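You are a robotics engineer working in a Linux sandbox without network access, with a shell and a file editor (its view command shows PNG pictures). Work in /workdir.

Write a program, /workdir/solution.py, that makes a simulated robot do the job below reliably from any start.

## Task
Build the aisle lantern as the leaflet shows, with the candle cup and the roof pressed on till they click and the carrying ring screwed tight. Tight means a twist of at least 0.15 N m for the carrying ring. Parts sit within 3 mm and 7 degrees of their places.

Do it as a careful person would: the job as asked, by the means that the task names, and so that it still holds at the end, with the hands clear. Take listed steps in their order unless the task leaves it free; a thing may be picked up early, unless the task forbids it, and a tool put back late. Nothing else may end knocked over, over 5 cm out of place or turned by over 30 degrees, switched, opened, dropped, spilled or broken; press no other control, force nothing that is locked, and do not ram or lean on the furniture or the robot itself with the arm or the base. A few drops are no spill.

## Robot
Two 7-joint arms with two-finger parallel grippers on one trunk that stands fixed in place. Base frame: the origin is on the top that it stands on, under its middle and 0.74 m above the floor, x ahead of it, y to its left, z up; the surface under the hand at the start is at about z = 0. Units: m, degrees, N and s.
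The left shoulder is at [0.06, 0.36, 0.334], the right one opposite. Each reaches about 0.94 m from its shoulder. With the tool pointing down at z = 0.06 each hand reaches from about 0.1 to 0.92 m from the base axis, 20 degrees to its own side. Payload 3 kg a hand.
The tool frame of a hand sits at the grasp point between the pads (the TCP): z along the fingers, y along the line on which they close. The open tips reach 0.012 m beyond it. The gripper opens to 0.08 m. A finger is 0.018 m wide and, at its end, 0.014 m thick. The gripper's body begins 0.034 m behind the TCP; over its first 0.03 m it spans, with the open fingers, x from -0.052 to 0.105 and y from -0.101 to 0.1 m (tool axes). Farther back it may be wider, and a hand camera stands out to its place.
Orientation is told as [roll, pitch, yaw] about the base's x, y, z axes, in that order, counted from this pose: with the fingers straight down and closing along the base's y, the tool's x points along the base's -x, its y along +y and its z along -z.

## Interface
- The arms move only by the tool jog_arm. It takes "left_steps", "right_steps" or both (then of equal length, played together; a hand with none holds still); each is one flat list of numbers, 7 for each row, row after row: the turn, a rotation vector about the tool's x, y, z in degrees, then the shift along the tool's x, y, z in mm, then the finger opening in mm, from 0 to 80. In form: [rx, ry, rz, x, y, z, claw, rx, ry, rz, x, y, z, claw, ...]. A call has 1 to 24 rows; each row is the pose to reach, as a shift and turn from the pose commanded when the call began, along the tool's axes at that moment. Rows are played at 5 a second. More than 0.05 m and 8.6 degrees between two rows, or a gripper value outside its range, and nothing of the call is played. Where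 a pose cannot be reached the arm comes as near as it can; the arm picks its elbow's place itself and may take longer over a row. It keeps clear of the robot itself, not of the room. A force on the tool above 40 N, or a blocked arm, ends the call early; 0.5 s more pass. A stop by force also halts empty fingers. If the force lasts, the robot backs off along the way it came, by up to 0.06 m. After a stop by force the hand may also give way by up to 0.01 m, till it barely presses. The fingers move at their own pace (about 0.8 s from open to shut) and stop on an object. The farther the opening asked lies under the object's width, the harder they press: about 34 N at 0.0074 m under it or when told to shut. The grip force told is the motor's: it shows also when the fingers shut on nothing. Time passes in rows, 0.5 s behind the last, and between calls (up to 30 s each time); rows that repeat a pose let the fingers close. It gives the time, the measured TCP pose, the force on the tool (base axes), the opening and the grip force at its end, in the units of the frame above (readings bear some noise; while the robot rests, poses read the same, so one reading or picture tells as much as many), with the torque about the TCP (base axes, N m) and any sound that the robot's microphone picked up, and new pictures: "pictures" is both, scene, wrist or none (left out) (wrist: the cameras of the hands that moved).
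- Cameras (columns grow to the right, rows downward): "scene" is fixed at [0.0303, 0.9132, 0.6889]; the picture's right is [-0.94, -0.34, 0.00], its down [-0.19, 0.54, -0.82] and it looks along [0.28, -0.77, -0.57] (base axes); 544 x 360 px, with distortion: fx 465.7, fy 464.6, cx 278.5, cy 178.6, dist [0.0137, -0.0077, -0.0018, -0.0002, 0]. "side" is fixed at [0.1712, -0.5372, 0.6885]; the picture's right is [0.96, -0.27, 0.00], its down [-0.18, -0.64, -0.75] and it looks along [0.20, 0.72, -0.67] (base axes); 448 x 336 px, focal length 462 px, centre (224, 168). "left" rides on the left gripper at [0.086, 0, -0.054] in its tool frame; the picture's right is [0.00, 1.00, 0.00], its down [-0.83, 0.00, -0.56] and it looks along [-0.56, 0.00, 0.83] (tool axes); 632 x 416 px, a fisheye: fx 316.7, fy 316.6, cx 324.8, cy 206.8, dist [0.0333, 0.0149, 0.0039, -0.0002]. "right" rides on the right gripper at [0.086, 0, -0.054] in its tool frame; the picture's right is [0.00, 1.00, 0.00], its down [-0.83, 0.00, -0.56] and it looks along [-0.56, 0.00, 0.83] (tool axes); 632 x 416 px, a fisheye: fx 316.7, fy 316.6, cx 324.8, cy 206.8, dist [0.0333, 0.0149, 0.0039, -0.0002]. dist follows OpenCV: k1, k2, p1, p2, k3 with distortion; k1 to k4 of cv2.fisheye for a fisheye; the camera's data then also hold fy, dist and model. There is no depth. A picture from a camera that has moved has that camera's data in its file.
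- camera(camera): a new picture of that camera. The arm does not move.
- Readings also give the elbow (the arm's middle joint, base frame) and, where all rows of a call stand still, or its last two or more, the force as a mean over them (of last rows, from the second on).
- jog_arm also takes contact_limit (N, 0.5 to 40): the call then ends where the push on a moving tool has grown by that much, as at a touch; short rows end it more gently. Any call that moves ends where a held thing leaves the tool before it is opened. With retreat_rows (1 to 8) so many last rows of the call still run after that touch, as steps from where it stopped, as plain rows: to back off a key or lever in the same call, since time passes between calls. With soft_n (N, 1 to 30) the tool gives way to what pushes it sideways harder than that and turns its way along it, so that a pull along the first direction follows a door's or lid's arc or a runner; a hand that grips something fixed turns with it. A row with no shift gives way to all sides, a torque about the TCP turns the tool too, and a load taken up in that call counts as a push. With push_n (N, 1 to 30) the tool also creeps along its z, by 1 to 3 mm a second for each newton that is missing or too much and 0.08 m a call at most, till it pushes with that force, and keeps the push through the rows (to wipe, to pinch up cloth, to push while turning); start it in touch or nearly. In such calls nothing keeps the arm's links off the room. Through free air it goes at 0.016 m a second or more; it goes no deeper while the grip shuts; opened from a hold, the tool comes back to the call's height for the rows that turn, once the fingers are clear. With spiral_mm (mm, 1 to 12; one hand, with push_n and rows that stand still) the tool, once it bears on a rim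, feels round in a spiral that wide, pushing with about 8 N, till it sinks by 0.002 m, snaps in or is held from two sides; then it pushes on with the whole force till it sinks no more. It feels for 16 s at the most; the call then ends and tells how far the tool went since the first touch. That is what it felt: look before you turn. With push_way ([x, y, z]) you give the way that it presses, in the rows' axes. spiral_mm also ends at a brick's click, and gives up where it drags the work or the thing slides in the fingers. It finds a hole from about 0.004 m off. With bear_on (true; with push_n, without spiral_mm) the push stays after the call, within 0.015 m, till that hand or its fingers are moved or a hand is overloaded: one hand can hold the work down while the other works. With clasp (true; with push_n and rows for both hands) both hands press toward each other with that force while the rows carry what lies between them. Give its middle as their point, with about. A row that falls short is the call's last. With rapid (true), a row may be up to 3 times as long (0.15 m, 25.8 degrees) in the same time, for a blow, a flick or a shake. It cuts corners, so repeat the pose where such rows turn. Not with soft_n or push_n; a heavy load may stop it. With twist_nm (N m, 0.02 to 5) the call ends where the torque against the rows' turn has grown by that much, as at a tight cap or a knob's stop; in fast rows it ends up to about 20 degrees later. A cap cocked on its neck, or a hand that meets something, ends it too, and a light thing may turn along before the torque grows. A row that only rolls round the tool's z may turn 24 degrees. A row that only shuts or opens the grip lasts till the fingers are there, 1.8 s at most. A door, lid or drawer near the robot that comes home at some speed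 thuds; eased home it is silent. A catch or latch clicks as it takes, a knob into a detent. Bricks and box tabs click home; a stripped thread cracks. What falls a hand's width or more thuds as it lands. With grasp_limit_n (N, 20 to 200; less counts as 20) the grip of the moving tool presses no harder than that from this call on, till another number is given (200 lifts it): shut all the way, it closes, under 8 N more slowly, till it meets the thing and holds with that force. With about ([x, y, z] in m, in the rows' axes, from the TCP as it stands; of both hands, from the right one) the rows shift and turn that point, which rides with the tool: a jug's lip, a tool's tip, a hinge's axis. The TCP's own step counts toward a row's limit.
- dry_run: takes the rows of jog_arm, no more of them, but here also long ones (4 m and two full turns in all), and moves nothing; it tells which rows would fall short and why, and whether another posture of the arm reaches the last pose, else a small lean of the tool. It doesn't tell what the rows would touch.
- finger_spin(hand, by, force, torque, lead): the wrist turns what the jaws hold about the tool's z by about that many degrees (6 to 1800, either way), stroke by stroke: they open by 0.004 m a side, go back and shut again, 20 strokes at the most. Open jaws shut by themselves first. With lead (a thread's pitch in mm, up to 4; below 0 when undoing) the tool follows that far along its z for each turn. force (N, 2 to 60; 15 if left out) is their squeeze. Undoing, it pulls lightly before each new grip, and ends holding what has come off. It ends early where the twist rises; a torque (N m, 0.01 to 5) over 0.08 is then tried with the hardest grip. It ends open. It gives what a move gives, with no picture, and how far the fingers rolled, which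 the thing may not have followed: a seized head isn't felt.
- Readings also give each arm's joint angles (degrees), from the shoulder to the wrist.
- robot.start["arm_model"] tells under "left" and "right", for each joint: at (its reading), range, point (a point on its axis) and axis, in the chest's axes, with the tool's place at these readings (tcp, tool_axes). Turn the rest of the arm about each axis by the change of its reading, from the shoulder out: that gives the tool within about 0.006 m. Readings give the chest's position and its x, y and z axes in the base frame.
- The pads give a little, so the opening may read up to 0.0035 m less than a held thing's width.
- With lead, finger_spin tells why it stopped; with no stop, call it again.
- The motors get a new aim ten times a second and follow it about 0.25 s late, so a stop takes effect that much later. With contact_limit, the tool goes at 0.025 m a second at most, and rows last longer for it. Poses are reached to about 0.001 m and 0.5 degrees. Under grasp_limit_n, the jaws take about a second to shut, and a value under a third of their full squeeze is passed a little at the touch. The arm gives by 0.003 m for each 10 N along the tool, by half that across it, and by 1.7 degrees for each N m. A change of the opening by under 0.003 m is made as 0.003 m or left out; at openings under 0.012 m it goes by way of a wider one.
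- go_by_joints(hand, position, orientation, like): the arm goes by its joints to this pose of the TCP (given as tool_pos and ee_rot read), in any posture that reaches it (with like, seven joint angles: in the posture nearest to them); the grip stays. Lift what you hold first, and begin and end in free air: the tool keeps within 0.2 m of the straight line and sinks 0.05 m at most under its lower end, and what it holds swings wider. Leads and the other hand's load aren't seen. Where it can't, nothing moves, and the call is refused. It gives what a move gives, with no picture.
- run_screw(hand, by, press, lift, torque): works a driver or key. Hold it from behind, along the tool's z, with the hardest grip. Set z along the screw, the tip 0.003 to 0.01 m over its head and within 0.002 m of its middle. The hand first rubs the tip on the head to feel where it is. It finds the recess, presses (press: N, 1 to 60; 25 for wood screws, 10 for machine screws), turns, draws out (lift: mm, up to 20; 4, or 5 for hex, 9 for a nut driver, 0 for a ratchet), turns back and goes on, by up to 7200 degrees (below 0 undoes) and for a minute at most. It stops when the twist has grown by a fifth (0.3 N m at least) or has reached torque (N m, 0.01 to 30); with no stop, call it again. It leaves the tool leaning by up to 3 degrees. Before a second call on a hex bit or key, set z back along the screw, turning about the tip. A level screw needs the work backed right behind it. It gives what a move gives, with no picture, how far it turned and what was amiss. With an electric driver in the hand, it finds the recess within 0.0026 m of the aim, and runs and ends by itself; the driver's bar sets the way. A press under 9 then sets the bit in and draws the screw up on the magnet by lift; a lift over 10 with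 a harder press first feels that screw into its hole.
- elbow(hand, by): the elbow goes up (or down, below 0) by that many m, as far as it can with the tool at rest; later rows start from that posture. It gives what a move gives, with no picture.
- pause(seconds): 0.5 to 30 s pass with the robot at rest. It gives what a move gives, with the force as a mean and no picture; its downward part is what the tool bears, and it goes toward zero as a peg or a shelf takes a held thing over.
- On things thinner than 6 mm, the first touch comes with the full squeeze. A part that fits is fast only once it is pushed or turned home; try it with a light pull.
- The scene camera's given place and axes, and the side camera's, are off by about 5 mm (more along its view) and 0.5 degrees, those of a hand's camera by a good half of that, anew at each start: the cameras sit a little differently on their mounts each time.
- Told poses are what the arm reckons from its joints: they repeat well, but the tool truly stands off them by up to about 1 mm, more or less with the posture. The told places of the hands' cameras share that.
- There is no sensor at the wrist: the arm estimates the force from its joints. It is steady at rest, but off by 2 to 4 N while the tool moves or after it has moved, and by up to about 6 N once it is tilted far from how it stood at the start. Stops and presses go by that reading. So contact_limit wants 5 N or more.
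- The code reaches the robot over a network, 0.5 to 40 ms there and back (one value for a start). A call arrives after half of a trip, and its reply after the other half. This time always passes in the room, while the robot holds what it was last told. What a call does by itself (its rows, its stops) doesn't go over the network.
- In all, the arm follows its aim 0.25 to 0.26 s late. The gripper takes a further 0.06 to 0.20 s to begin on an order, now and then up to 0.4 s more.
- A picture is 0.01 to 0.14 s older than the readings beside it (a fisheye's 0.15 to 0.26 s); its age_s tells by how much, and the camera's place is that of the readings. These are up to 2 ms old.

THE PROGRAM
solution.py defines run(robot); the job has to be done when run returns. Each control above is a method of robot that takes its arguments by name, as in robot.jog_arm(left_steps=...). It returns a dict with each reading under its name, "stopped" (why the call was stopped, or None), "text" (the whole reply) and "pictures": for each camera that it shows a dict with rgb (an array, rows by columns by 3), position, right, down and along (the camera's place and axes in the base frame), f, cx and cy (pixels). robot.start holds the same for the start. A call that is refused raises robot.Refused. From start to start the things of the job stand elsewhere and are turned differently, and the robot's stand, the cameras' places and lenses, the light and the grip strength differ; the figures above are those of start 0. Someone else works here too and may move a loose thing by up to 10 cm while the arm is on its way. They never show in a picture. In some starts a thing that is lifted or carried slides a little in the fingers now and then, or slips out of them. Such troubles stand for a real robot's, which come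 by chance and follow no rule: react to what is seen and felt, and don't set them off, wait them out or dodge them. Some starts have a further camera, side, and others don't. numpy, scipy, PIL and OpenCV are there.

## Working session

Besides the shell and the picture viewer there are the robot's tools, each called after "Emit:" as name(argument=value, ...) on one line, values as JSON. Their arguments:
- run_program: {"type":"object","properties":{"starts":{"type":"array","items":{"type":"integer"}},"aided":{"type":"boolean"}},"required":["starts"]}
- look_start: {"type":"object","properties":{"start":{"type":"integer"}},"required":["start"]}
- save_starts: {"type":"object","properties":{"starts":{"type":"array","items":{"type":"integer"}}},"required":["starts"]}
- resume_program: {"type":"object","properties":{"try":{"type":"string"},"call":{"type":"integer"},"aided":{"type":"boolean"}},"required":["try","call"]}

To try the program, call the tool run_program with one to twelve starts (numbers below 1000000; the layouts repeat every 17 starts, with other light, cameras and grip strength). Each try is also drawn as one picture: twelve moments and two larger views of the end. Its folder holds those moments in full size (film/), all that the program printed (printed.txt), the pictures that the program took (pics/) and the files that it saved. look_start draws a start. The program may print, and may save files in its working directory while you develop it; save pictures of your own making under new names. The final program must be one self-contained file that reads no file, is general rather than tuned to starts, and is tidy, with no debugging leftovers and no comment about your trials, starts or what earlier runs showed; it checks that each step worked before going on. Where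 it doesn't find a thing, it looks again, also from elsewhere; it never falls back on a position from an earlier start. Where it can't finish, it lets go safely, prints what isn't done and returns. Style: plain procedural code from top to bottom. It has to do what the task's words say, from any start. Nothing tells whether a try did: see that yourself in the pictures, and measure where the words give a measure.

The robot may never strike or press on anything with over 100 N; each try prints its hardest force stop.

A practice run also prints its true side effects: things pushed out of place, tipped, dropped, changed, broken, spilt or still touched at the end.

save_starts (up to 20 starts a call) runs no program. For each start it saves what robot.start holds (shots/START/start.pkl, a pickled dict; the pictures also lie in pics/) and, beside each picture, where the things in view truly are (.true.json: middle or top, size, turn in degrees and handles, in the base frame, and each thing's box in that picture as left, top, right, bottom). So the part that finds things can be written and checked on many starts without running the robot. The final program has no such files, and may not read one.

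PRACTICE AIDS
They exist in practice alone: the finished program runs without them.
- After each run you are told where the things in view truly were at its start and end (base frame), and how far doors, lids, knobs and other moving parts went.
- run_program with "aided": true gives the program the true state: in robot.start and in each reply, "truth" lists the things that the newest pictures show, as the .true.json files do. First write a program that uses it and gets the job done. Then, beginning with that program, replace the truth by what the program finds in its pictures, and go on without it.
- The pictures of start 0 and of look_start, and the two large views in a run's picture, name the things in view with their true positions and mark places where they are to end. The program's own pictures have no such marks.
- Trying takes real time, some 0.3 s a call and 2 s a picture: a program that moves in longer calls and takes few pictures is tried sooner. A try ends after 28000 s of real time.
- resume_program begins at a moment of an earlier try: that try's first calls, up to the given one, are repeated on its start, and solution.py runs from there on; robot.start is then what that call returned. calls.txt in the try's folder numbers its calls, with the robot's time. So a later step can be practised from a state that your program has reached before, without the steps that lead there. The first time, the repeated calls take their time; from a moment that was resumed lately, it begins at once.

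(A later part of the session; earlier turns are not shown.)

```bash
cd /workdir; ls; wc -l src/*.py; cat src/p1_basics.py src/p2_shapes.py
```

```text
dev
pics
runs
shots
solution.py
src
start0
view
   78 src/p1_basics.py
  166 src/p2_shapes.py
  293 src/p3_vision.py
  328 src/p4_arms.py
  195 src/p5_world.py
  198 src/p6_plan.py
  166 src/p7_hands.py
  236 src/p8_job.py
 1660 total
"""Builds the aisle lantern: cup, candle, four panes, roof, hood and carrying ring.

Lengths are in metres and angles in degrees unless a name says otherwise. A pose is a 4x4 matrix.
"""
import itertools
from types import SimpleNamespace

import cv2
import numpy as np
from scipy import ndimage
from scipy.optimize import least_squares
from scipy.sparse.csgraph import dijkstra
from scipy.spatial import ConvexHull, cKDTree
from scipy.spatial.distance import cdist
from scipy.spatial.transform import Rotation

HANDS = ("left", "right")
OTHER = {"left": "right", "right": "left"}


class Trouble(Exception):
    """A step did not work out."""


# ---------------------------------------------------------------- poses


def shift(x=0.0, y=0.0, z=0.0):
    pose = np.eye(4)
    pose[:3, 3] = x, y, z
    return pose


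def turn(axes, angles):
    pose = np.eye(4)
    pose[:3, :3] = Rotation.from_euler(axes, angles, degrees=True).as_matrix()
    return pose


def inverse(pose):
    return np.linalg.inv(pose)


def carried(pose, points):
    return points @ pose[:3, :3].T + pose[:3, 3]


def nudged(pose, step):
    """The pose shifted and turned (radians) along its own axes."""
    change = shift(*step[:3])
    change[:3, :3] = Rotation.from_rotvec(step[3:]).as_matrix()
    return pose @ change


def difference(pose, other):
    """The step with which nudged() takes one pose to the other."""
    change = inverse(pose) @ other
    return np.r_[change[:3, 3], Rotation.from_matrix(change[:3, :3]).as_rotvec()]


def distance(pose, other):
    return np.linalg.norm(pose[:3, 3] - other[:3, 3])


def heading(vector):
    return np.degrees(np.arctan2(vector[1], vector[0]))


def lean(pose):
    """The angle between a pose's z and the vertical."""
    return np.degrees(np.arccos(np.clip(pose[2, 2], -1, 1)))


def unit(vectors):
    return vectors / (np.linalg.norm(vectors, axis=-1, keepdims=True) + 1e-15)


DOWN = turn("y", 180)


# ---------------------------------------------------------------- shapes of the things
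# A shape is a set of surfaces, each a grid of corners: rows follow a profile from the bottom up,
# columns go round it. Every thing has its origin in the middle of its foot.


def lathe(profile, sides=36):
    """The surface that a profile of (radius, height) in mm sweeps round z."""
    angles = np.arange(sides) * 2 * np.pi / sides
    return np.array([[(radius * np.cos(a), radius * np.sin(a), z) for a in angles] for radius, z in profile]) / 1000


def stack(levels, x=0, y=0):
    """The surface through rectangles of (half length, half width, height) round (x, y), all in mm."""
    return np.array([[(x + u * length, y + v * width, z) for u, v in ((1, 1), (-1, 1), (-1, -1), (1, -1))]
                     for length, width, z in levels]) / 1000


def squares(levels, x=0, y=0):
    return stack([(half, half, z) for half, z in levels], x, y)


def torus(radius, tube, height):
    angles = np.radians(np.arange(-180, 181, 30))
    profile = np.column_stack([radius + tube * np.cos(angles), tube * np.sin(angles)])
    return carried(shift(z=height / 1000) @ turn("x", 90), lathe(profile, 32))


def post(inner, outer, floor, levels):
    """A corner post with a groove in each of two sides; levels are (outer wall of the grooves, height)."""
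    rows = [[(x, y, z) for x, y in ((outer, outer), (inner, outer), (inner, wall), (floor, wall), (floor, floor),
                                    (wall, floor), (wall, inner), (outer, inner))] for wall, z in levels]
    return np.array(rows + [[(outer - 1, outer - 1, levels[-1][1])] * 8]) / 1000


def copies(angles, *grids):
    return [carried(turn("z", angle), grid) for angle in angles for grid in grids]


def edge_samples(starts, ends, normals, other_normals, spacing):
    """Rows of place, direction and the normals of both faces, spread along edges."""
    lengths = np.linalg.norm(ends - starts, axis=1)
    real = (lengths > 1e-5) & (np.sum(normals * other_normals, axis=1) < 0.9999)
    counts = np.where(real, np.maximum(1, np.round(lengths / spacing)), 0).astype(int)
    index = np.repeat(np.arange(len(counts)), counts)
    part = (np.arange(len(index)) - (np.cumsum(counts) - counts)[index] + 0.5) / counts[index]
    along = (ends - starts)[index]
    return np.hstack([starts[index] + part[:, None] * along, unit(along), normals[index], other_normals[index]])


def face_samples(quads, normals, spacing):
    """Rows of place and normal, spread over faces."""
    rows = []
    for (a, b, c, d), normal in zip(quads, normals):
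        counts = [int(np.linalg.norm(side) / spacing) + 1 for side in ((b - a + c - d) / 2, d - a)]
        u, v = (w.reshape(-1, 1) for w in np.meshgrid(*[(np.arange(n) + 0.5) / n for n in counts]))
        places = (1 - v) * (a + u * (b - a)) + v * (d + u * (c - d))
        rows.append(np.hstack([places, np.tile(normal, (len(places), 1))]))
    return np.vstack(rows)


def shape(colour, *grids, spacing=0.002):
    """Samples of the edges and faces of some surfaces, and a thinned shell of points for collision checks."""
    edges, all_quads, all_normals = [], [], []
    for grid in grids:
        beside = np.roll(grid, -1, axis=1)
        quads = np.stack([grid[:-1], beside[:-1], beside[1:], grid[1:]], axis=2)
        normals = unit(np.cross(quads[:, :, 2] - quads[:, :, 0], quads[:, :, 3] - quads[:, :, 1]))
        for group in ((grid[1:-1], beside[1:-1], normals[:-1], normals[1:]),
                      (grid[:-1], grid[1:], np.roll(normals, 1, axis=1), normals)):
            edges.append(edge_samples(*(a.reshape(-1, 3) for a in group), spacing))
        all_quads.append(quads.reshape(-1, 4, 3))
        all_normals.append(normals.reshape(-1, 3))
    edges, quads, normals = np.vstack(edges), np.vstack(all_quads), np.vstack(all_normals)
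    faces = face_samples(quads, normals, 4 * spacing)
    points = np.vstack([edges[:, :3], faces[:, :3]])
    return SimpleNamespace(colour=colour, grids=grids, quads=quads, normals=normals, edges=edges,
                           outline=hull_edges(quads.reshape(-1, 3), spacing), faces=thinned(faces, 3 * spacing),
                           shell=thinned(points, 3 * spacing), low=points.min(axis=0), high=points.max(axis=0))


def hull_edges(corners, spacing):
    """Edge samples of the convex hull in random order, the sharp edges taken most often."""
    hull = ConvexHull(corners)
    normals = hull.equations[:, :3]
    edges = np.vstack([edge_samples(corners[hull.simplices[:, k - 1]], corners[hull.simplices[:, k - 2]], normals,
                                    normals[hull.neighbors[:, k]], spacing) for k in range(3)])
    bends = np.arccos(np.sum(edges[:, 6:9] * edges[:, 9:], axis=1))
    return np.random.default_rng(0).choice(edges, 600, p=bends / bends.sum())


def thinned(rows, spacing):
    """One of the rows from each cube of that size, in random order."""
    index = np.unique(np.floor(rows[:, :3] / spacing), axis=0, return_index=True)[1]
    return rows[np.random.default_rng(0).permutation(index)]


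def hand_shape(width):
    """The fingers and the gripper's body, a little larger than they are, in the tool frame."""
    finger = np.vstack([stack([(length, (outer - inner) / 2, z)], y=width * 500 + (outer + inner) / 2)
                        for length, inner, outer, z in ((13, 12, 36, -40), (12, 14, 30, -22), (10, 7, 17, -7.5),
                                                        (10, -0.5, 17, -7), (10, -0.5, 15.5, 11), (0, 7, 7, 11))])
    return shape("grey", *copies((0, 180), finger), stack([(25, 104, -70), (25, 104, -32), (0, 0, -32)]), spacing=0.01)


def finger_marks(width):
    """The edges of the finger pads that the hand's camera sees sharply, as a shape without faces."""
    lines = np.array([[(9, 1.5, 9.4), (9, 7.5, 9.4)], [(9, 9.3, -5), (9, 9.3, 7.5)], [(9, 14.3, -5), (9, 14.3, 7.5)],
                      [(-8, 7.8, -6.2), (7, 7.8, -6.2)], [(-7.3, 1.5, -6.2), (-7.3, 7, -6.2)]]) / 1000
    lines = np.vstack([(lines + [0, width / 2, 0]) * [1, side, 1] for side in (1, -1)])
    normals = [np.tile(normal, (len(lines), 1)) for normal in ((1.0, 0, 0), (0, 0, -1.0))]
    return SimpleNamespace(edges=edge_samples(lines[:, 0], lines[:, 1], *normals, 0.0005), quads=np.zeros((0, 4, 3)))


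QUARTERS = (0, 90, 180, 270)
SHAPES = {
    "leaflet": shape("white", stack([(210, 96.5, 0), (210, 1, 265), (0, 0, 265)]), spacing=0.004),
    "frame": shape("white", squares([(0, 0), (67.2, 0), (67.2, 8.4), (61.8, 8.4), (61.8, 18), (0, 18)]),
                   lathe([(5.4, 18), (5.4, 25), (0, 25)], 16),
                   *copies(QUARTERS, post(45, 59.1, 49.05, [(54, 18), (54, 137.7), (56, 142)]),
                           squares([(2.55, 18), (2.55, 137.7), (1.9, 142), (0, 142)], 47.4, 47.4))),
    "roof": shape("white", squares([(0, 0), (63.25, 0), (63.25, 11.2), (17.8, 49.7), (17.8, 68), (0, 68)]),
                  lathe([(3.9, 68), (3.9, 91.2), (0, 91.2)], 16)),
    "block": shape("yellow", stack([(0, 0, 0), (96, 40, 0), (96, 40, 31.7), (0, 0, 31.7)])),
    "hood": shape("yellow", lathe([(4.5, 0), (27.15, 0), (27.15, 9), (15.8, 12.1), (4.5, 12.1), (4.5, 0)])),
    "cup": shape("yellow", lathe([(0, 0), (19.05, 0), (19.05, 3), (6.65, 15.8), (6.65, 20), (22.25, 29), (22.25, 47.5),
                                  (18.3, 47.5), (18.3, 33), (0, 33)])),
    "ring": shape("yellow", lathe([(0, 10), (4.8, 10), (4.8, 0), (13.8, 0), (13.8, 11.3), (4.5, 21), (0, 21)]),
                  torus(14.9, 2.55, 36.1)),
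    "candle": shape("pink", lathe([(0, 0), (18, 0), (18, 49.2), (0, 49.2)])),
    "pane": shape("yellow", carried(shift(z=0.0615) @ turn("x", 90), stack(
        [(41.5, 54.5, -1.5), (48.5, 61.5, -1.5), (48.5, 61.5, 1.5), (41.5, 54.5, 1.5), (41.5, 54.5, -1.5)]))),
}
# The candle's side has the colour of the table, so only its top tells where it is.
SHAPES["candle"].faces = SHAPES["candle"].faces[SHAPES["candle"].faces[:, 5] > 0.5]
# After how many degrees round the vertical a thing on the table looks the same again; the others are round.
PERIODS = {"leaflet": 180, "frame": 90, "roof": 90, "block": 180, "pane": 180, "ring": 360}
# Where the panes stand in their block, and where in the frame.
SLOTS = [shift(x, 0, 0.008) @ turn("z", 90) for x in (-0.072, -0.024, 0.024, 0.072)]
GROOVES = [turn("z", angle) @ shift(0, 0.0518, 0.018) for angle in QUARTERS]


def kind_of(name):
    return name.split()[0]


def shape_of(name):
    return SHAPES[kind_of(name)]


def joined(members):
    """One shape from pairs of name and pose, in the colour of the first."""
    return shape(shape_of(members[0][0]).colour,
                 *(carried(pose, grid) for name, pose in members for grid in shape_of(name).grids))


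def ring_lying(roll):
    """The pose in which the ring rests on its nut and its loop, rolled that far round its own axis."""
    nut, loop = (grid.reshape(-1, 3) for grid in SHAPES["ring"].grids)
    poses = [turn("zx", (roll, tilt)) for tilt in np.arange(75, 115, 0.5)]
    pose = min(poses, key=lambda pose: abs(carried(pose, nut)[:, 2].min() - carried(pose, loop)[:, 2].min()))
    return shift(z=-carried(pose, nut)[:, 2].min()) @ pose


RING_RESTS = [ring_lying(roll) for roll in (0, 30, -30, 60, -60, 90)]
```

```bash
cd /workdir; cat src/p3_vision.py
```

```text
# ---------------------------------------------------------------- pictures


def read_view(picture):
    """A picture with its camera's pose and lens."""
    camera = shift(*picture["position"])
    axes = np.column_stack([picture["right"], picture["down"], picture["along"]])
    camera[:3, :3] = Rotation.from_matrix(axes).as_matrix()
    rgb = cv2.GaussianBlur(picture["rgb"][:, :, :3].astype(np.float32) / 255, (0, 0), 0.7)
    return SimpleNamespace(
        camera=camera, lab=cv2.cvtColor(rgb, cv2.COLOR_RGB2Lab), centre=np.array([picture["cx"], picture["cy"]]),
        focal=np.array([picture["f"], picture.get("fy", picture["f"])]), fisheye=picture.get("model") == "fisheye",
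        dist=np.array(picture.get("dist", np.zeros(5)), float))


def fisheye_radius(view, angle):
    k, square = view.dist, angle * angle
    return angle * (1 + square * (k[0] + square * (k[1] + square * (k[2] + square * k[3]))))


def pixels_of(view, points):
    """Where points of the base frame appear in a picture."""
    x, y, z = np.moveaxis((points - view.camera[:3, 3]) @ view.camera[:3, :3], -1, 0)
    off = np.hypot(x, y) + 1e-12
    if view.fisheye:
        radius = fisheye_radius(view, np.minimum(np.arctan2(off, z), 1.6))
    else:
        slope = np.minimum(off / np.maximum(z, 1e-6), 1.5)
        radius = slope * (1 + slope ** 2 * (view.dist[0] + slope ** 2 * view.dist[1]))
    return np.stack([x, y], axis=-1) * (radius / off)[..., None] * view.focal + view.centre


def inside(view, pixels, margin=2):
    height, width = view.lab.shape[:2]
    return np.all((pixels >= margin) & (pixels <= [width - 1 - margin, height - 1 - margin]), axis=-1)


def sampled(image, pixels):
    """The image's values at pixels of any array shape."""
    flat = pixels.reshape(-1, 2).astype(np.float32)
    padded = np.pad(flat, ((0, 1024 - len(flat) % 1024), (0, 0))).reshape(-1, 1024, 2)
    values = cv2.remap(image, padded, None, cv2.INTER_LINEAR, borderMode=cv2.BORDER_REPLICATE)
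    return values.reshape(-1, *image.shape[2:])[:len(flat)].reshape(*pixels.shape[:-1], *image.shape[2:])


def table_colour(lab):
    hue = np.degrees(np.arctan2(lab[..., 2], lab[..., 1]))
    return (np.hypot(lab[..., 1], lab[..., 2]) > 0.22 * (lab[..., 0] + 16)) & (hue > -15) & (hue < 36)


def find_table(views):
    """The edges (normal, -offset) of the table top, and the plane (normal, offset) of the wall over its far edge."""
    ground = np.dstack(np.meshgrid(np.arange(-0.3, 1.2, 0.005), np.arange(-1, 1.2, 0.005), [0.0]))
    seen = np.zeros(ground.shape[:2], bool)
    for view in views:
        pixels = pixels_of(view, ground)
        steep = np.linalg.norm(ground - view.camera[:3, 3], axis=2) < 3 * view.camera[2, 3]
        seen |= ndimage.binary_opening(table_colour(sampled(view.lab, pixels)) & inside(view, pixels) & steep,
                                       iterations=3)
    labels = ndimage.label(seen)[0]
    table = ground[labels == np.argmax(np.bincount(labels[seen]))]
    normals = np.array([turn("z", angle)[:3, 0] for angle in np.arange(-65, 30, 0.5)])
    offsets = np.percentile(table @ normals.T, 99.8, axis=0)
    best = np.argmax(np.sum(table @ normals.T > offsets - 0.02, axis=0))
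    return ConvexHull(table[:, :2]).equations, np.r_[normals[best], offsets[best] + 0.003]


# ---------------------------------------------------------------- finding things by colour


def ramp(values, low, high):
    return np.clip((values - low) / (high - low), 0, 1)


def table_behind(view, table, blockers):
    """A mask of the pixels of a fisheye picture that have the table behind them and no blocker in front."""
    height, width = view.lab.shape[:2]
    flat = (np.dstack(np.meshgrid(np.arange(1.5, width, 4), np.arange(1.5, height, 4))) - view.centre) / view.focal
    angles = np.linspace(0, 1.6, 100)
    angle = np.interp(np.linalg.norm(flat, axis=2), fisheye_radius(view, angles), angles)[..., None]
    rays = np.dstack([unit(flat) * np.sin(angle), np.cos(angle)]).reshape(-1, 3) @ view.camera[:3, :3].T
    ground = view.camera[:3, 3] + rays * view.camera[2, 3] / np.maximum(-rays[:, 2:], 1e-3)
    mask = np.all(ground[:, :2] @ table[:, :2].T + table[:, 2] < 0, axis=1) & unhidden(view, ground, blockers)
    mask = cv2.resize(np.float32(mask.reshape(flat.shape[:2])), (width, height))
    return np.pad(mask[1:-1, 1:-1], 1)


def colour_maps(view, counts):
    """For each colour a picture of two channels: how much a pixel has that colour, and how much it counts."""
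    light, red, yellow = np.moveaxis(view.lab, 2, 0)
    chroma, hue = np.hypot(red, yellow) / (light + 16), np.degrees(np.arctan2(yellow, red))
    bare = table_colour(view.lab)
    paler = (light + 16) / (np.median(light[bare]) + 16 if bare.any() else 60)
    yellowish, glare = ramp(hue, 36, 50), ramp(light, 85, 93) * ramp(chroma, 0.3, 0.16)
    maps = {"white": (ramp(chroma - 0.1 * yellowish, 0.2, 0.12) * ramp(light, 25, 40), counts),
            "yellow": (yellowish * ramp(hue, 125, 110) * ramp(chroma, 0.16, 0.3), counts * (1 - 0.9 * glare)),
            "pink": (ramp(paler, 1, 1.4) * ramp(red - 0.8 * np.abs(yellow), -2, 2), counts)}
    return {colour: np.float32(np.dstack([values * weights, weights])) for colour, (values, weights) in maps.items()}


def colour_shares(views, form, poses, count, gap):
    """For each pose, how much of the thing's colour lies on its faces, and how much that far beyond its outline."""
    faces, edges = form.faces[:count], form.outline[:count]
    halo = edges[:, :3] + gap * unit(edges[:, 6:9] + edges[:, 9:])
    sums = np.tile([0.02, 0.06], (2, len(poses), 1))
    for view in views:
        rays = view.camera[:3, 3] - poses[:, :3, 3]
        near = (unit(rays)[:, 2] > 0.5) & inside(view, pixels_of(view, poses[:, :3, 3]), -100)
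        if not near.any():
            continue
        eyes = np.einsum("na,nab->nb", rays[near], poses[near, :3, :3])
        front, first, second = (eyes @ rows[:, k:k + 3].T > np.sum(rows[:, :3] * rows[:, k:k + 3], axis=1)
                                for rows, k in ((faces, 3), (edges, 6), (edges, 9)))
        for total, points, shown in zip(sums, (faces[:, :3], halo), (front, first != second)):
            placed = points @ poses[near, :3, :3].transpose(0, 2, 1) + poses[near, None, :3, 3]
            values = np.einsum("nk,nkc->nc", shown, sampled(view.maps[form.colour], pixels_of(view, placed)))
            total[near] += values / (shown.sum(axis=1)[:, None] + 0.1) * unit(rays[near])[:, 2:] ** 4
    return sums[:, :, 0] / sums[:, :, 1]


def likeness(views, form, poses, count=300, gap=0.005):
    return np.subtract(*colour_shares(views, form, poses, count, gap))


def search(views, form, rests, middle, reach, taken):
    """The three likeliest poses of a thing that lies as in one of the rests, but moved to within reach of the
    middle. It is not sought near the taken points."""
    size = np.min(form.high[:2] - form.low[:2])
    spacing = max(size / 8, 0.007)
    centre = (form.low + form.high) / 2
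    places = grid_of(middle, reach, spacing)
    places = places[cKDTree(taken[:, :2]).query(places)[0] > size / 3]
    turns = np.array([shift(*-carried(rest, centre)[:2]) @ rest for rest in rests])
    poses = np.repeat(turns[None], len(places), axis=0)
    poses[:, :, :2, 3] += places[:, None]
    poses = poses[np.argsort(-colour_shares(views, form, poses[:, 0], 16, spacing)[0])[:800]].reshape(-1, 4, 4)
    for samples in (32, 200):
        poses = poses[np.argsort(-likeness(views, form, poses, samples, spacing))[:400]]
    found = []
    while len(poses) and len(found) < 3:
        best = poses[0]
        poses = poses[np.linalg.norm(poses[:, :2, 3] - best[:2, 3], axis=1) > 0.6 * size]
        for step in (spacing / 2, spacing / 4, 0.002, 0.001):
            pivot = shift(*carried(best, centre))
            nearby = np.array([pivot @ shift(x, y) @ turn("z", angle) @ inverse(pivot) @ best
                               for x, y in itertools.product((-step, 0, step), repeat=2)
                               for angle in ([0, -700 * step, 700 * step] if len(rests) > 1 else [0])])
            best = nearby[np.argmax(likeness(views, form, nearby, gap=max(1.5 * step, 0.005)))]
        found.append(best)
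    return found


def grid_of(middle, reach, step):
    offsets = [np.arange(-half, half + step / 2, step) for half in np.broadcast_to(reach, 2)]
    return np.dstack(np.meshgrid(*offsets)).reshape(-1, 2) + middle


# ---------------------------------------------------------------- fitting shapes to edges

CHANNEL_WEIGHTS = np.array([1, 1.5, 1.5], np.float32)


def unhidden(view, points, blockers):
    """Which points the camera sees past the blockers, each a (shape, pose)."""
    free = np.ones(len(points), bool)
    for form, pose in blockers:
        if len(form.quads) == 0:
            continue
        back = inverse(pose)
        eye = carried(back, view.camera[:3, 3])
        rays = carried(back, points) - eye
        middle = (form.low + form.high) / 2 - eye
        close = np.linalg.norm(np.cross(unit(rays), middle), axis=1) < np.linalg.norm(form.high - form.low) / 2
        depths = np.sum((form.quads[:, 0] - eye) * form.normals, axis=1)
        front = depths < 0
        if not (close.any() and front.any()):
            continue
        quads = form.quads[front] - eye
        hit = rays[close] @ form.normals[front].T < depths[front] - 1e-4
        for corner in range(4):
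            hit &= rays[close] @ np.cross(quads[:, corner], quads[:, corner - 1]).T >= -1e-14
        free[close] &= ~hit.any(axis=1)
    return free


def seen_edges(view, form, pose, blockers=(), most=600):
    """Indices of the edge samples that show in the view."""
    rays = form.edges[:, :3] - carried(inverse(pose), view.camera[:3, 3])
    first, second = (np.sum(rays * form.edges[:, k:k + 3], axis=1) < 0 for k in (6, 9))
    sharp = np.sum(form.edges[:, 6:9] * form.edges[:, 9:], axis=1) < 0.83
    across = np.abs(np.sum(unit(rays) * form.edges[:, 3:6], axis=1)) < 0.97
    index = np.flatnonzero(((first != second) | (first & sharp)) & across)
    index = index[np.unique(np.linspace(0, len(index) - 1, min(most, len(index))).astype(int))]
    points = carried(pose, form.edges[index, :3])
    return index[inside(view, pixels_of(view, points), 4) & unhidden(view, points, [(form, pose), *blockers])]


def edge_pixels(view, edges, pose):
    """The pixels of edge samples, and the directions across the edges there."""
    pixels = pixels_of(view, carried(pose, edges[:, :3]))
    along = unit(pixels_of(view, carried(pose, edges[:, :3] + 1e-4 * edges[:, 3:6])) - pixels)
    return pixels, along[:, ::-1] * [1, -1]


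def edge_offsets(view, pixels, across, reach):
    """How far across from each pixel the likeliest edge lies, and how clear it is (0 to 1)."""
    steps = np.arange(-np.ceil(reach) - 1, np.ceil(reach) + 1.1, 0.5)
    along = across[:, ::-1] * [1, -1]
    places = pixels[:, None] + steps[:, None] * across[:, None]
    profile = sum(sampled(view.lab, places + side * along[:, None]) for side in (-1, 0, 1)) / 3 * CHANNEL_WEIGHTS
    slope = np.linalg.norm(profile[:, 2:] - profile[:, :-2], axis=2)
    before, here, after = slope[:, :-2], slope[:, 1:-1], slope[:, 2:]
    clear = here ** 2 / (here ** 2 + 9)
    merit = ((here >= before) & (here > after)) * np.sqrt(here) * clear * np.exp(-(steps[2:-2] / reach) ** 2 * 2)
    best = np.arange(len(pixels)), np.argmax(merit, axis=1)
    fraction = (before - after)[best] / np.minimum((before - 2 * here + after)[best], -1e-6) / 2
    return steps[2:-2][best[1]] + np.clip(fraction, -0.5, 0.5) / 2, clear[best] * (merit[best] > 0)


def pixel_pull(view, points, across):
    """How many pixels across its edge each point moves per metre along each base axis."""
    here = pixels_of(view, points)
    return np.column_stack([np.sum((pixels_of(view, points + 1e-5 * axis) - here) * across, axis=1)
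                            for axis in np.eye(3)]) / 1e-5


def fit(view, form, pose, about, spread, blockers=(), reaches=(6, 4, 3, 2, 2, 2)):
    """Moves a shape until its edges lie on those in the picture. Spread tells how far it may shift along and
    turn (radians) round the axes of the pose `about`. Returns the pose and the share of edges that match."""
    rest = inverse(about) @ pose
    step = np.zeros(6)
    match = 0.0
    for reach in reaches:
        frame = nudged(about, step)
        edges = form.edges[seen_edges(view, form, frame @ rest, blockers)]
        if len(edges) < 12:
            return pose, 0.0
        pixels, across = edge_pixels(view, edges, frame @ rest)
        offsets, clear = edge_offsets(view, pixels, across, reach)
        pull = pixel_pull(view, carried(frame @ rest, edges[:, :3]), across) @ frame[:3, :3]
        effect = np.hstack([pull, np.cross(carried(rest, edges[:, :3]), pull)])
        change = np.zeros(6)
        for _ in range(4):
            weights = clear / (1 + ((offsets - effect @ change) / (0.3 * reach)) ** 2) ** 2
            change = np.linalg.solve(effect.T * weights @ effect + np.diag(1 / np.square(spread)),
                                     effect.T * weights @ offsets - step / np.square(spread))
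        step += change
        match = np.mean(clear * np.exp(-((offsets - effect @ change) / 1.2) ** 2)) * min(1, len(edges) / 40)
    return nudged(about, step) @ rest, match


def fit_on_table(view, form, pose, blockers, may_turn=True):
    """Fits a thing that rests on something level: it may only shift, and turn round the vertical."""
    about = shift(*carried(pose, (form.low + form.high) / 2))
    reach = np.clip(0.004 * view.focal[0] / distance(about, view.camera), 3, 9)
    spread = (0.01, 0.01, 1e-6, 1e-6, 1e-6, 0.2 if may_turn else 1e-6)
    return fit(view, form, pose, about, spread, blockers, (reach, reach, 4, 3, 2, 2))


def mount_by_fingers(view, width):
    """Where the camera truly sits on the hand, from where the finger pads show in its picture."""
    marks = finger_marks(width)
    slopes = np.sqrt(np.hypot(*np.gradient(view.lab[:, :, 0])))
    offsets = np.array([(x, y, z) for x, y in grid_of(np.zeros(2), 0.008, 0.0008) for z in np.arange(-0.02, 0.021, 0.0016)])
    points = carried(view.tool, marks.edges[::3, :3]) + (offsets @ view.camera[:3, :3].T)[:, None]
    scores = sampled(ndimage.gaussian_filter(slopes, 1), pixels_of(view, points)).mean(axis=1)
    fits = [fit(view, marks, shift(*view.camera[:3, :3] @ offset) @ view.tool, view.camera, [0.01] * 3 + [0.005] * 3)
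            for offset in offsets[np.argsort(-scores)[:5]]]
    tool, match = max(fits, key=lambda result: result[1])
    return inverse(tool) @ view.camera, match


def tilt_of_camera(views, things):
    """The small turn about the fingers that makes one hand's views agree on where the things stand."""
    sightings = []
    for view, name in itertools.product(views, ("frame", "roof", "hood", "cup", "candle")):
        if name in things and unit(view.camera[:3, 3] - things[name][:3, 3])[2] > 0.7:
            form = shape_of(name)
            pose, match = fit_on_table(view, form, things[name], view.blockers)
            if match > 0.45:
                sightings.append((name, view, carried(pose, (form.low + form.high) / 2)))

    def scatter(angles):
        places = {}
        for name, view, point in sightings:
            change = nudged(view.tool, np.r_[0, 0, 0, angles]) @ inverse(view.tool)
            eye, aim = carried(change, np.array([view.camera[:3, 3], point]))
            places.setdefault(name, []).append(eye + (aim - eye) * (point[2] - eye[2]) / (aim[2] - eye[2]))
        return np.concatenate([angles / [16, 16, 2]] + [np.ravel(group - np.mean(group, axis=0)) for group in places.values()])

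    return nudged(np.eye(4), np.r_[0, 0, 0, least_squares(scatter, np.zeros(3), loss="cauchy", f_scale=0.001, gtol=1e-14).x])
```

```bash
cd /workdir; cat src/p4_arms.py
```

```text
# ---------------------------------------------------------------- the arms and the room around them

# Boxes in the tool frame (mm): body, its thicker back, rear box, camera, flange and the knob on it.
HAND_BOXES = np.array([(-23, 23, -102, 102, -70, -34), (-32, 32, -102, 102, -126, -70), (-52, -23, -18, 18, -79, -41),
                       (23, 105, -16, 16, -92, -38), (-44, 44, -44, 44, -160, -100),
                       (-72, -20, -72, 72, -160, -100)]) / 1000
# Balls (x, y, z, radius) round the mast between the arms.
MAST = np.array([(0, 0, 0.02, 0.052), (0.033, 0, 0.09, 0.04), (-0.06, 0, 0.09, 0.04)]
                + [(-0.01, 0, z, 0.028) for z in np.arange(0.06, 1.2, 0.025)])


def read_arm(start, hand):
    """The arm's joints in the base frame, and balls (link, place, radius) that cover its links."""
    model = start["arm_model"][hand]
    chest, axes = np.array(start["chest position"]), np.array(start["chest axes"])
    points, directions = np.array(model["point"]) @ axes + chest, unit(np.array(model["axis"]) @ axes)
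    tool = np.eye(4)
    tool[:3, :3] = Rotation.from_matrix((np.array(model["tool_axes"]) @ axes).T).as_matrix()
    tool[:3, 3] = np.array(model["tcp"]) @ axes + chest
    shoulder, upper, elbow, wrist = points[1], points[2], points[3], points[5]
    forearm = directions[4] * np.sign(directions[4] @ (wrist - elbow))
    balls = [(0, (*shoulder[:2], z), 0.075) for z in (0.02, 0.08, 0.14, 0.2, 0.26)]
    balls += [(0, (*shoulder[:2], 0), 0.1)]
    balls += [(1, shoulder + side * 0.06 * directions[1], 0.072) for side in (-1, 0, 1)]
    balls += [(2, shoulder + part * (upper - shoulder), 0.068) for part in (0.25, 0.5, 0.75)]
    balls += [(3, elbow + side * 0.05 * directions[3], 0.066) for side in (-1, 1)]
    balls += [(4, wrist - back * forearm, 0.062) for back in (0.36, 0.29, 0.22)]
    balls += [(5, wrist - back * forearm + out * directions[5], radius)
              for back, out, radius in ((0.15, 0.06, 0.045), (0.08, 0.075, 0.045), (0, 0.075, 0.056), (0, 0, 0.056))]
    balls += [(6, carried(tool, np.array([0, 0, -back])), 0.052) for back in (0.18, 0.24)]
    balls += [(7, carried(tool, np.array(place)), radius) for place, radius in (
        ((0, 0, -0.11), 0.065), ((0, 0.065, -0.08), 0.055), ((0, -0.065, -0.08), 0.055), ((0.075, 0, -0.065), 0.04),
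        ((0, 0.025, -0.015), 0.035), ((0, -0.025, -0.015), 0.035))]
    links, places, radii = (np.array(column) for column in zip(*balls))
    low, high = np.array(model["range"], float).T
    high[3] -= 4  # With the elbow folded all the way, the forearm meets the shoulder.
    return SimpleNamespace(at=np.array(model["at"]), low=low, high=high, points=points, axes=directions, tool=tool,
                           links=links, places=places, radii=radii)


def link_motions(arm, postures):
    """How each link has moved from where the arm's model shows it: postures x 8 x 4 x 4."""
    turns = np.radians(postures - arm.at)[:, :, None] * arm.axes
    steps = np.tile(np.eye(4), (len(postures), 8, 1, 1))
    steps[:, 1:, :3, :3] = Rotation.from_rotvec(turns.reshape(-1, 3)).as_matrix().reshape(-1, 7, 3, 3)
    steps[:, 1:, :3, 3] = arm.points - np.einsum("njab,jb->nja", steps[:, 1:, :3, :3], arm.points)
    for link in range(2, 8):
        steps[:, link] = steps[:, link - 1] @ steps[:, link]
    return steps


def tool_poses(arm, postures):
    return link_motions(arm, postures)[:, 7] @ arm.tool


def ball_places(arm, motions):
    motions = motions[:, arm.links]
    return np.einsum("nkab,kb->nka", motions[..., :3, :3], arm.places) + motions[..., :3, 3]


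def solve(arm, poses, postures):
    """Postures that reach the poses, found from the given ones, and whether they do."""
    for _ in range(40):
        motions = link_motions(arm, postures)
        tools = motions[:, 7] @ arm.tool
        spin = Rotation.from_matrix(poses[:, :3, :3] @ tools[:, :3, :3].transpose(0, 2, 1)).as_rotvec()
        error = np.hstack([poses[:, :3, 3] - tools[:, :3, 3], 0.3 * spin])
        size = np.linalg.norm(error, axis=1)
        if size.max() < 1e-4:
            break
        axes = np.einsum("njab,jb->nja", motions[:, :7, :3, :3], arm.axes)
        points = np.einsum("njab,jb->nja", motions[:, :7, :3, :3], arm.points) + motions[:, :7, :3, 3]
        effect = np.dstack([np.cross(axes, tools[:, None, :3, 3] - points), 0.3 * axes])
        error *= np.minimum(1, 0.1 / (size + 1e-9))[:, None]
        free = np.ones(postures.shape + (1,))
        for _ in range(2):
            gain = np.linalg.solve((effect * free).transpose(0, 2, 1) @ effect + 4e-4 * np.eye(6), error[:, :, None])
            wanted = postures + np.degrees(effect * free @ gain)[:, :, 0]
            free[(wanted < arm.low + 3) | (wanted > arm.high - 3)] = 1e-3
        postures = np.clip(wanted, arm.low + 3, arm.high - 3)
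    return postures, size < 1e-3


def plain_postures(arm, poses, swing=0):
    """Rough postures for the poses: the elbow up or swung aside, the wrist not flipped."""
    wrists = poses[:, :3, 3] - 0.21 * poses[:, :3, 2] - arm.points[1]
    side = np.sign(arm.axes[0, 2])
    far = np.clip((np.hypot(wrists[:, 0], wrists[:, 1]) - 0.3) / 0.45, 0, 1)[:, None]
    postures = (1 - far) * np.array([0, 0, 0, 155, 0, 25, 0]) + far * np.array([0, 50, 0, 65, 0, 65, 0])
    postures[:, 0] = side * (heading(wrists.T) - swing)
    postures[:, 2] = side * swing
    rest = tool_poses(arm, postures)[:, :3, :3].transpose(0, 2, 1) @ poses[:, :3, :3]
    roll = np.degrees(np.arctan2(rest[:, 1, 0] - rest[:, 0, 1], rest[:, 0, 0] + rest[:, 1, 1]))
    middle = (arm.low[6] + arm.high[6]) / 2
    postures[:, 6] = (roll * np.sign(arm.axes[6] @ arm.tool[:3, 2]) - middle + 180) % 360 - 180 + middle
    return np.clip(postures, arm.low + 3, arm.high - 3)


def strain(arm, postures):
    """Grows as joints come near their limits, the elbow straightens or the wrist twists."""
    room = np.minimum(postures - arm.low, arm.high - postures)
    return (np.sum(np.maximum(0, 1 - room / [20, 20, 20, 14, 20, 20, 25]) ** 2, axis=-1)
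            + np.maximum(0, (48 - postures[..., 3]) / 20) ** 2 + (postures[..., 4] / 120) ** 2)


def tool_of(job, hand):
    return shift(*job.now[hand + "_tool_pos"]) @ turn("xyz", job.now[hand + "_ee_rot"]) @ DOWN


def posture_of(job, hand):
    return np.array(job.now[hand + "_joint angles"])


def load_box(load):
    """The box in the tool frame that a held thing fills."""
    points = carried(load.in_tool, shape_of(load.name).shell)
    return np.column_stack([points.min(axis=0), points.max(axis=0)]).ravel()


def surroundings(job, hand, skip=(), other_posture=None):
    """Balls (x, y, z, radius) for the things, the mast and the other arm. Without a posture for that arm,
    only the part counts that it cannot turn away."""
    held = [load.name for load in job.held.values()]
    shells = [carried(pose, shape_of(name).shell) for name, pose in job.things.items()
              if name not in held and name not in skip]
    other = job.arms[OTHER[hand]]
    posture = posture_of(job, OTHER[hand]) if other_posture is None else other_posture
    balls = np.column_stack([ball_places(other, link_motions(other, posture[None]))[0], other.radii + 0.02])
    if other_posture is None:
        balls = balls[np.linalg.norm(balls[:, :2] - other.points[0, :2], axis=1) < 0.02]
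        balls = balls[balls[:, 2] < other.points[1, 2] + 0.01]
    return np.vstack([np.column_stack([shell, np.zeros(len(shell))]) for shell in shells] + [MAST, balls])


def clearance(job, hand, postures, around, opening=0.08, load=None):
    """For each posture, the least gap between the arm, with what it holds, and everything else."""
    arm = job.arms[hand]
    half = opening / 2
    fingers = [(-0.01, 0.01, side * half, side * (half + width), back, front) for side in (-1, 1)
               for width, back, front in ((0.015, -0.007, 0.012), (0.021, -0.015, -0.007), (0.028, -0.034, -0.015))]
    boxes = np.vstack([HAND_BOXES, fingers] + ([] if load is None else [load])).reshape(-1, 3, 2)
    middles, halves = boxes.mean(axis=2), np.abs(np.diff(boxes, axis=2)[:, :, 0]) / 2
    signs = np.array(list(itertools.product((-1, 1), repeat=3)))
    corners = (middles[:, None] + halves[:, None] * signs).reshape(-1, 3)
    motions = link_motions(arm, postures)
    outer, inner = (arm.links >= 3) & (arm.links <= 6), arm.links <= 2
    gaps = []
    for tool, balls in zip(motions[:, 7] @ arm.tool, ball_places(arm, motions)):
        own = np.column_stack([balls[inner], arm.radii[inner]])
        points = np.vstack([around, own])
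        local = (points[:, :3] - tool[:3, 3]) @ tool[:3, :3]
        near = np.all(np.abs(local) < 0.2 + points[:, 3:], axis=1)
        beyond = np.maximum(np.abs(local[near, None] - middles) - halves, 0)
        placed = carried(tool, corners)
        gaps.append(min(
            np.min(np.linalg.norm(beyond, axis=2) - points[near, 3:], initial=0.1),
            np.min(cdist(balls[outer], around[:, :3]) - around[:, 3] - arm.radii[outer, None]),
            np.min(cdist(balls[arm.links == 6], own[:, :3]) - own[:, 3] - arm.radii[arm.links == 6, None]),
            np.min(job.wall[3] - balls[outer] @ job.wall[:3] - arm.radii[outer]),
            np.min(job.wall[3] - placed @ job.wall[:3]),
            np.min(balls[outer, 2] - arm.radii[outer]), np.min(placed[:8 * len(HAND_BOXES), 2])))
    return np.array(gaps)


# ---------------------------------------------------------------- moving


def jog(job, hand, rows, **options):
    """Plays rows of (step, opening), with steps as difference() gives them. Returns False if it was stopped."""
    flat = [float(value) for step, opening in rows
            for value in (*np.degrees(step[3:]), *(step[:3] * 1000), opening * 1000)]
    job.now = job.robot.jog_arm(**{hand + "_steps": flat}, **options)
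    job.opening[hand] = rows[-1][1]
    job.aim[hand] = nudged(job.aim[hand], rows[-1][0])
    if job.now["stopped"] or "push_n" in options or not arrived(job, hand, job.aim[hand]):
        job.aim[hand] = tool_of(job, hand)
    job.clicked |= "snap" in job.now["text"] or "click" in job.now["text"]
    if "left the tool" in (job.now["stopped"] or ""):
        job.now = job.robot.pause(seconds=1)
    check_loads(job)
    return not job.now["stopped"]


def arrived(job, hand, pose):
    error = difference(tool_of(job, hand), pose)
    return np.linalg.norm(error[:3]) < 0.003 and np.linalg.norm(error[3:]) < 0.02


def check_loads(job):
    """Raises Trouble if a hand has lost what it held."""
    for hand, load in list(job.held.items()):
        if job.now[hand + "_grip_width"] < min(0.004, load.width / 2):
            del job.held[hand]
            raise Trouble(f"the {load.name} slipped out of the fingers")


def pass_through(job, hand, poses, **options):
    """Takes the tool through some poses, a row for each. Returns False if it was stopped on the way."""
    return jog(job, hand, [(difference(job.aim[hand], pose), job.opening[hand]) for pose in poses], **options)


def move(job, hand, pose, speed=0.2, **options):
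    """Takes the tool to a pose in a straight line. Returns False if it was stopped on the way."""
    first = job.aim[hand]
    step = difference(first, pose)
    count = int(max(np.linalg.norm(step[:3]) * 5 / speed, np.degrees(np.linalg.norm(step[3:])) / 7)) + 1
    poses = [nudged(first, step * part) for part in np.minimum(np.arange(1, count + 2) / count, 1)]
    for start in range(0, len(poses), 24):
        rows = poses[start:start + 24]
        if not pass_through(job, hand, rows, **options) or distance(job.aim[hand], rows[-1]) > 0.008:
            return False
    return True


def move_freely(job, hand, pose, speed=0.2):
    """A straight move through free air that has to arrive."""
    if not any(move(job, hand, pose, speed) and arrived(job, hand, pose) for _ in range(2)):
        raise Trouble(f"the {hand} hand fell short of its aim")


def rise(job, hand, height):
    """Takes the tool straight up to that height, if it is lower."""
    tool = job.aim[hand]
    if tool[2, 3] < height - 0.003:
        move(job, hand, shift(z=height - tool[2, 3]) @ tool, 0.1)


def set_opening(job, hand, opening, **options):
    jog(job, hand, [(np.zeros(6), opening)], **options)


def swing(job, hand, posture, pose=None):
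    """Goes by the joints to a posture, in stretches short enough to keep near the straight line."""
    arm = job.arms[hand]
    first = posture_of(job, hand)
    count = int(np.max(np.abs(posture - first) / [45, 45, 60, 60, 90, 90, 360])) + 1
    for stretch in range(1, count + 1):
        like = first + (posture - first) * stretch / count
        aim = pose if stretch == count and pose is not None else tool_poses(arm, like[None])[0]
        angles = Rotation.from_matrix((aim @ DOWN)[:3, :3]).as_euler("xyz", degrees=True)
        try:
            job.now = job.robot.go_by_joints(hand=hand, position=aim[:3, 3].tolist(), orientation=angles.tolist(),
                                             like=like.tolist())
        except job.robot.Refused as refusal:
            raise Trouble(f"the {hand} arm has no way there: {refusal}") from None
        job.aim[hand] = aim if arrived(job, hand, aim) else tool_of(job, hand)
        check_loads(job)
        if job.now["stopped"]:
            raise Trouble(f"the {hand} arm was stopped on its way")


def find_way(job, hand, goal):
    """Postures to pass through so that the arm keeps clear of everything, or None."""
    arm = job.arms[hand]
    ends = np.array([posture_of(job, hand), goal])
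    around = surroundings(job, hand, other_posture=posture_of(job, OTHER[hand]))
    load = load_box(job.held[hand]) if hand in job.held else None
    opening = job.now[hand + "_grip_width"]
    lifted = np.array([shift(z=rise) @ pose for rise in (0.06, 0.14, 0.24) for pose in tool_poses(arm, ends)])
    above, reached = solve(arm, lifted, np.tile(ends, (3, 1)))
    folded = [np.r_[end[0] + end[2], bend, 0, elbow, 0, wrist, end[6]] for end in (*ends, ends.mean(axis=0))
              for bend, elbow, wrist in ((-25, 135, 70), (-30, 110, 100), (-20, 70, 130))]
    stops = np.vstack([ends, above[reached], folded])
    scatter = np.random.default_rng(0).normal(size=(6, *stops.shape)) * [25, 10, 10, 15, 15, 20, 25]
    strays = np.clip(stops + scatter, arm.low + 5, arm.high - 5).reshape(-1, 7)
    stops = np.vstack([stops, strays[clearance(job, hand, strays, around, opening, load) > 0.02]])
    end_gaps = clearance(job, hand, ends, around, opening, load)
    costs = cdist(stops * [1, 1, 1, 0.8, 0.4, 0.4, 0.2], stops * [1, 1, 1, 0.8, 0.4, 0.4, 0.2]) + 15
    checked = np.zeros(costs.shape, bool)
    for trial in itertools.count():
        # Stretches are checked only once they lie on the cheapest way; a narrow gap makes them dearer.
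        toward_goal = dijkstra(np.where(checked | (trial < 600), costs, np.inf), indices=1, return_predecessors=True)[1]
        if toward_goal[0] < 0:
            return None
        way = [0]
        while way[-1] != 1:
            way.append(toward_goal[way[-1]])
        unchecked = [(a, b) for a, b in zip(way, way[1:]) if not checked[a, b]]
        if not unchecked:
            return stops[way[1:]]
        a, b = unchecked[trial % len(unchecked)]
        path = np.linspace(stops[a], stops[b], int(costs[a, b] / 3) + 2)
        travelled = cdist(tool_poses(arm, path)[:, :3, 3], tool_poses(arm, ends)[:, :3, 3])
        gaps = clearance(job, hand, path, around, opening, load)
        gap = np.min(gaps[gaps < np.min(end_gaps - 0.004 + 0.15 * travelled, axis=1)], initial=0.05)
        costs[a, b] = costs[b, a] = costs[a, b] + 4 / gap - 80 if gap > 0.01 else np.inf
        checked[a, b] = checked[b, a] = True


def follow(job, hand, posture, pose=None):
    way = find_way(job, hand, posture)
    if way is None:
        raise Trouble(f"no clear way for the {hand} arm")
    for stop in way[:-1]:
        swing(job, hand, stop)
    swing(job, hand, way[-1], pose)


def park(job, hand, others_postures):
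    """Stands the arm up over its shoulder, turned so that it is clear of the other arm in those postures."""
    now = posture_of(job, hand)
    postures = np.array([(angle, -15, 0, 45, 0, 150, now[6]) for angle in range(-90, 91, 15)], float)
    gaps = clearance(job, hand, postures, surroundings(job, hand))
    for index, posture in enumerate(postures):
        around = surroundings(job, OTHER[hand], job.things, posture)
        gaps[index] = min(gaps[index], clearance(job, OTHER[hand], others_postures, around).min())
    goal = postures[np.argmax(np.minimum(gaps, 0.05) - np.abs(postures[:, 0] - now[0]) / 20000)]
    if np.max(np.abs(goal - now)) > 10:
        follow(job, hand, goal)


def travel(job, hand, pose, postures):
    """Takes the tool to a pose in the first of the postures, with the other arm clear of them all."""
    park(job, OTHER[hand], np.vstack([postures, posture_of(job, hand)]))
    follow(job, hand, postures[0], pose)


def postures_for(job, hand, poses):
    """For each pose the least strained posture that reaches it, and that strain (infinite if none does)."""
    arm = job.arms[hand]
    swings = (0, 50, -50)
    postures, reached = solve(arm, np.tile(poses, (len(swings), 1, 1)),
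                              np.vstack([plain_postures(arm, poses, angle) for angle in swings]))
    costs = np.where(reached, strain(arm, postures), np.inf).reshape(len(swings), -1) + np.abs(swings)[:, None] / 200
    best = np.argmin(costs, axis=0), np.arange(len(poses))
    return postures.reshape(len(swings), -1, 7)[best], costs[best]
```

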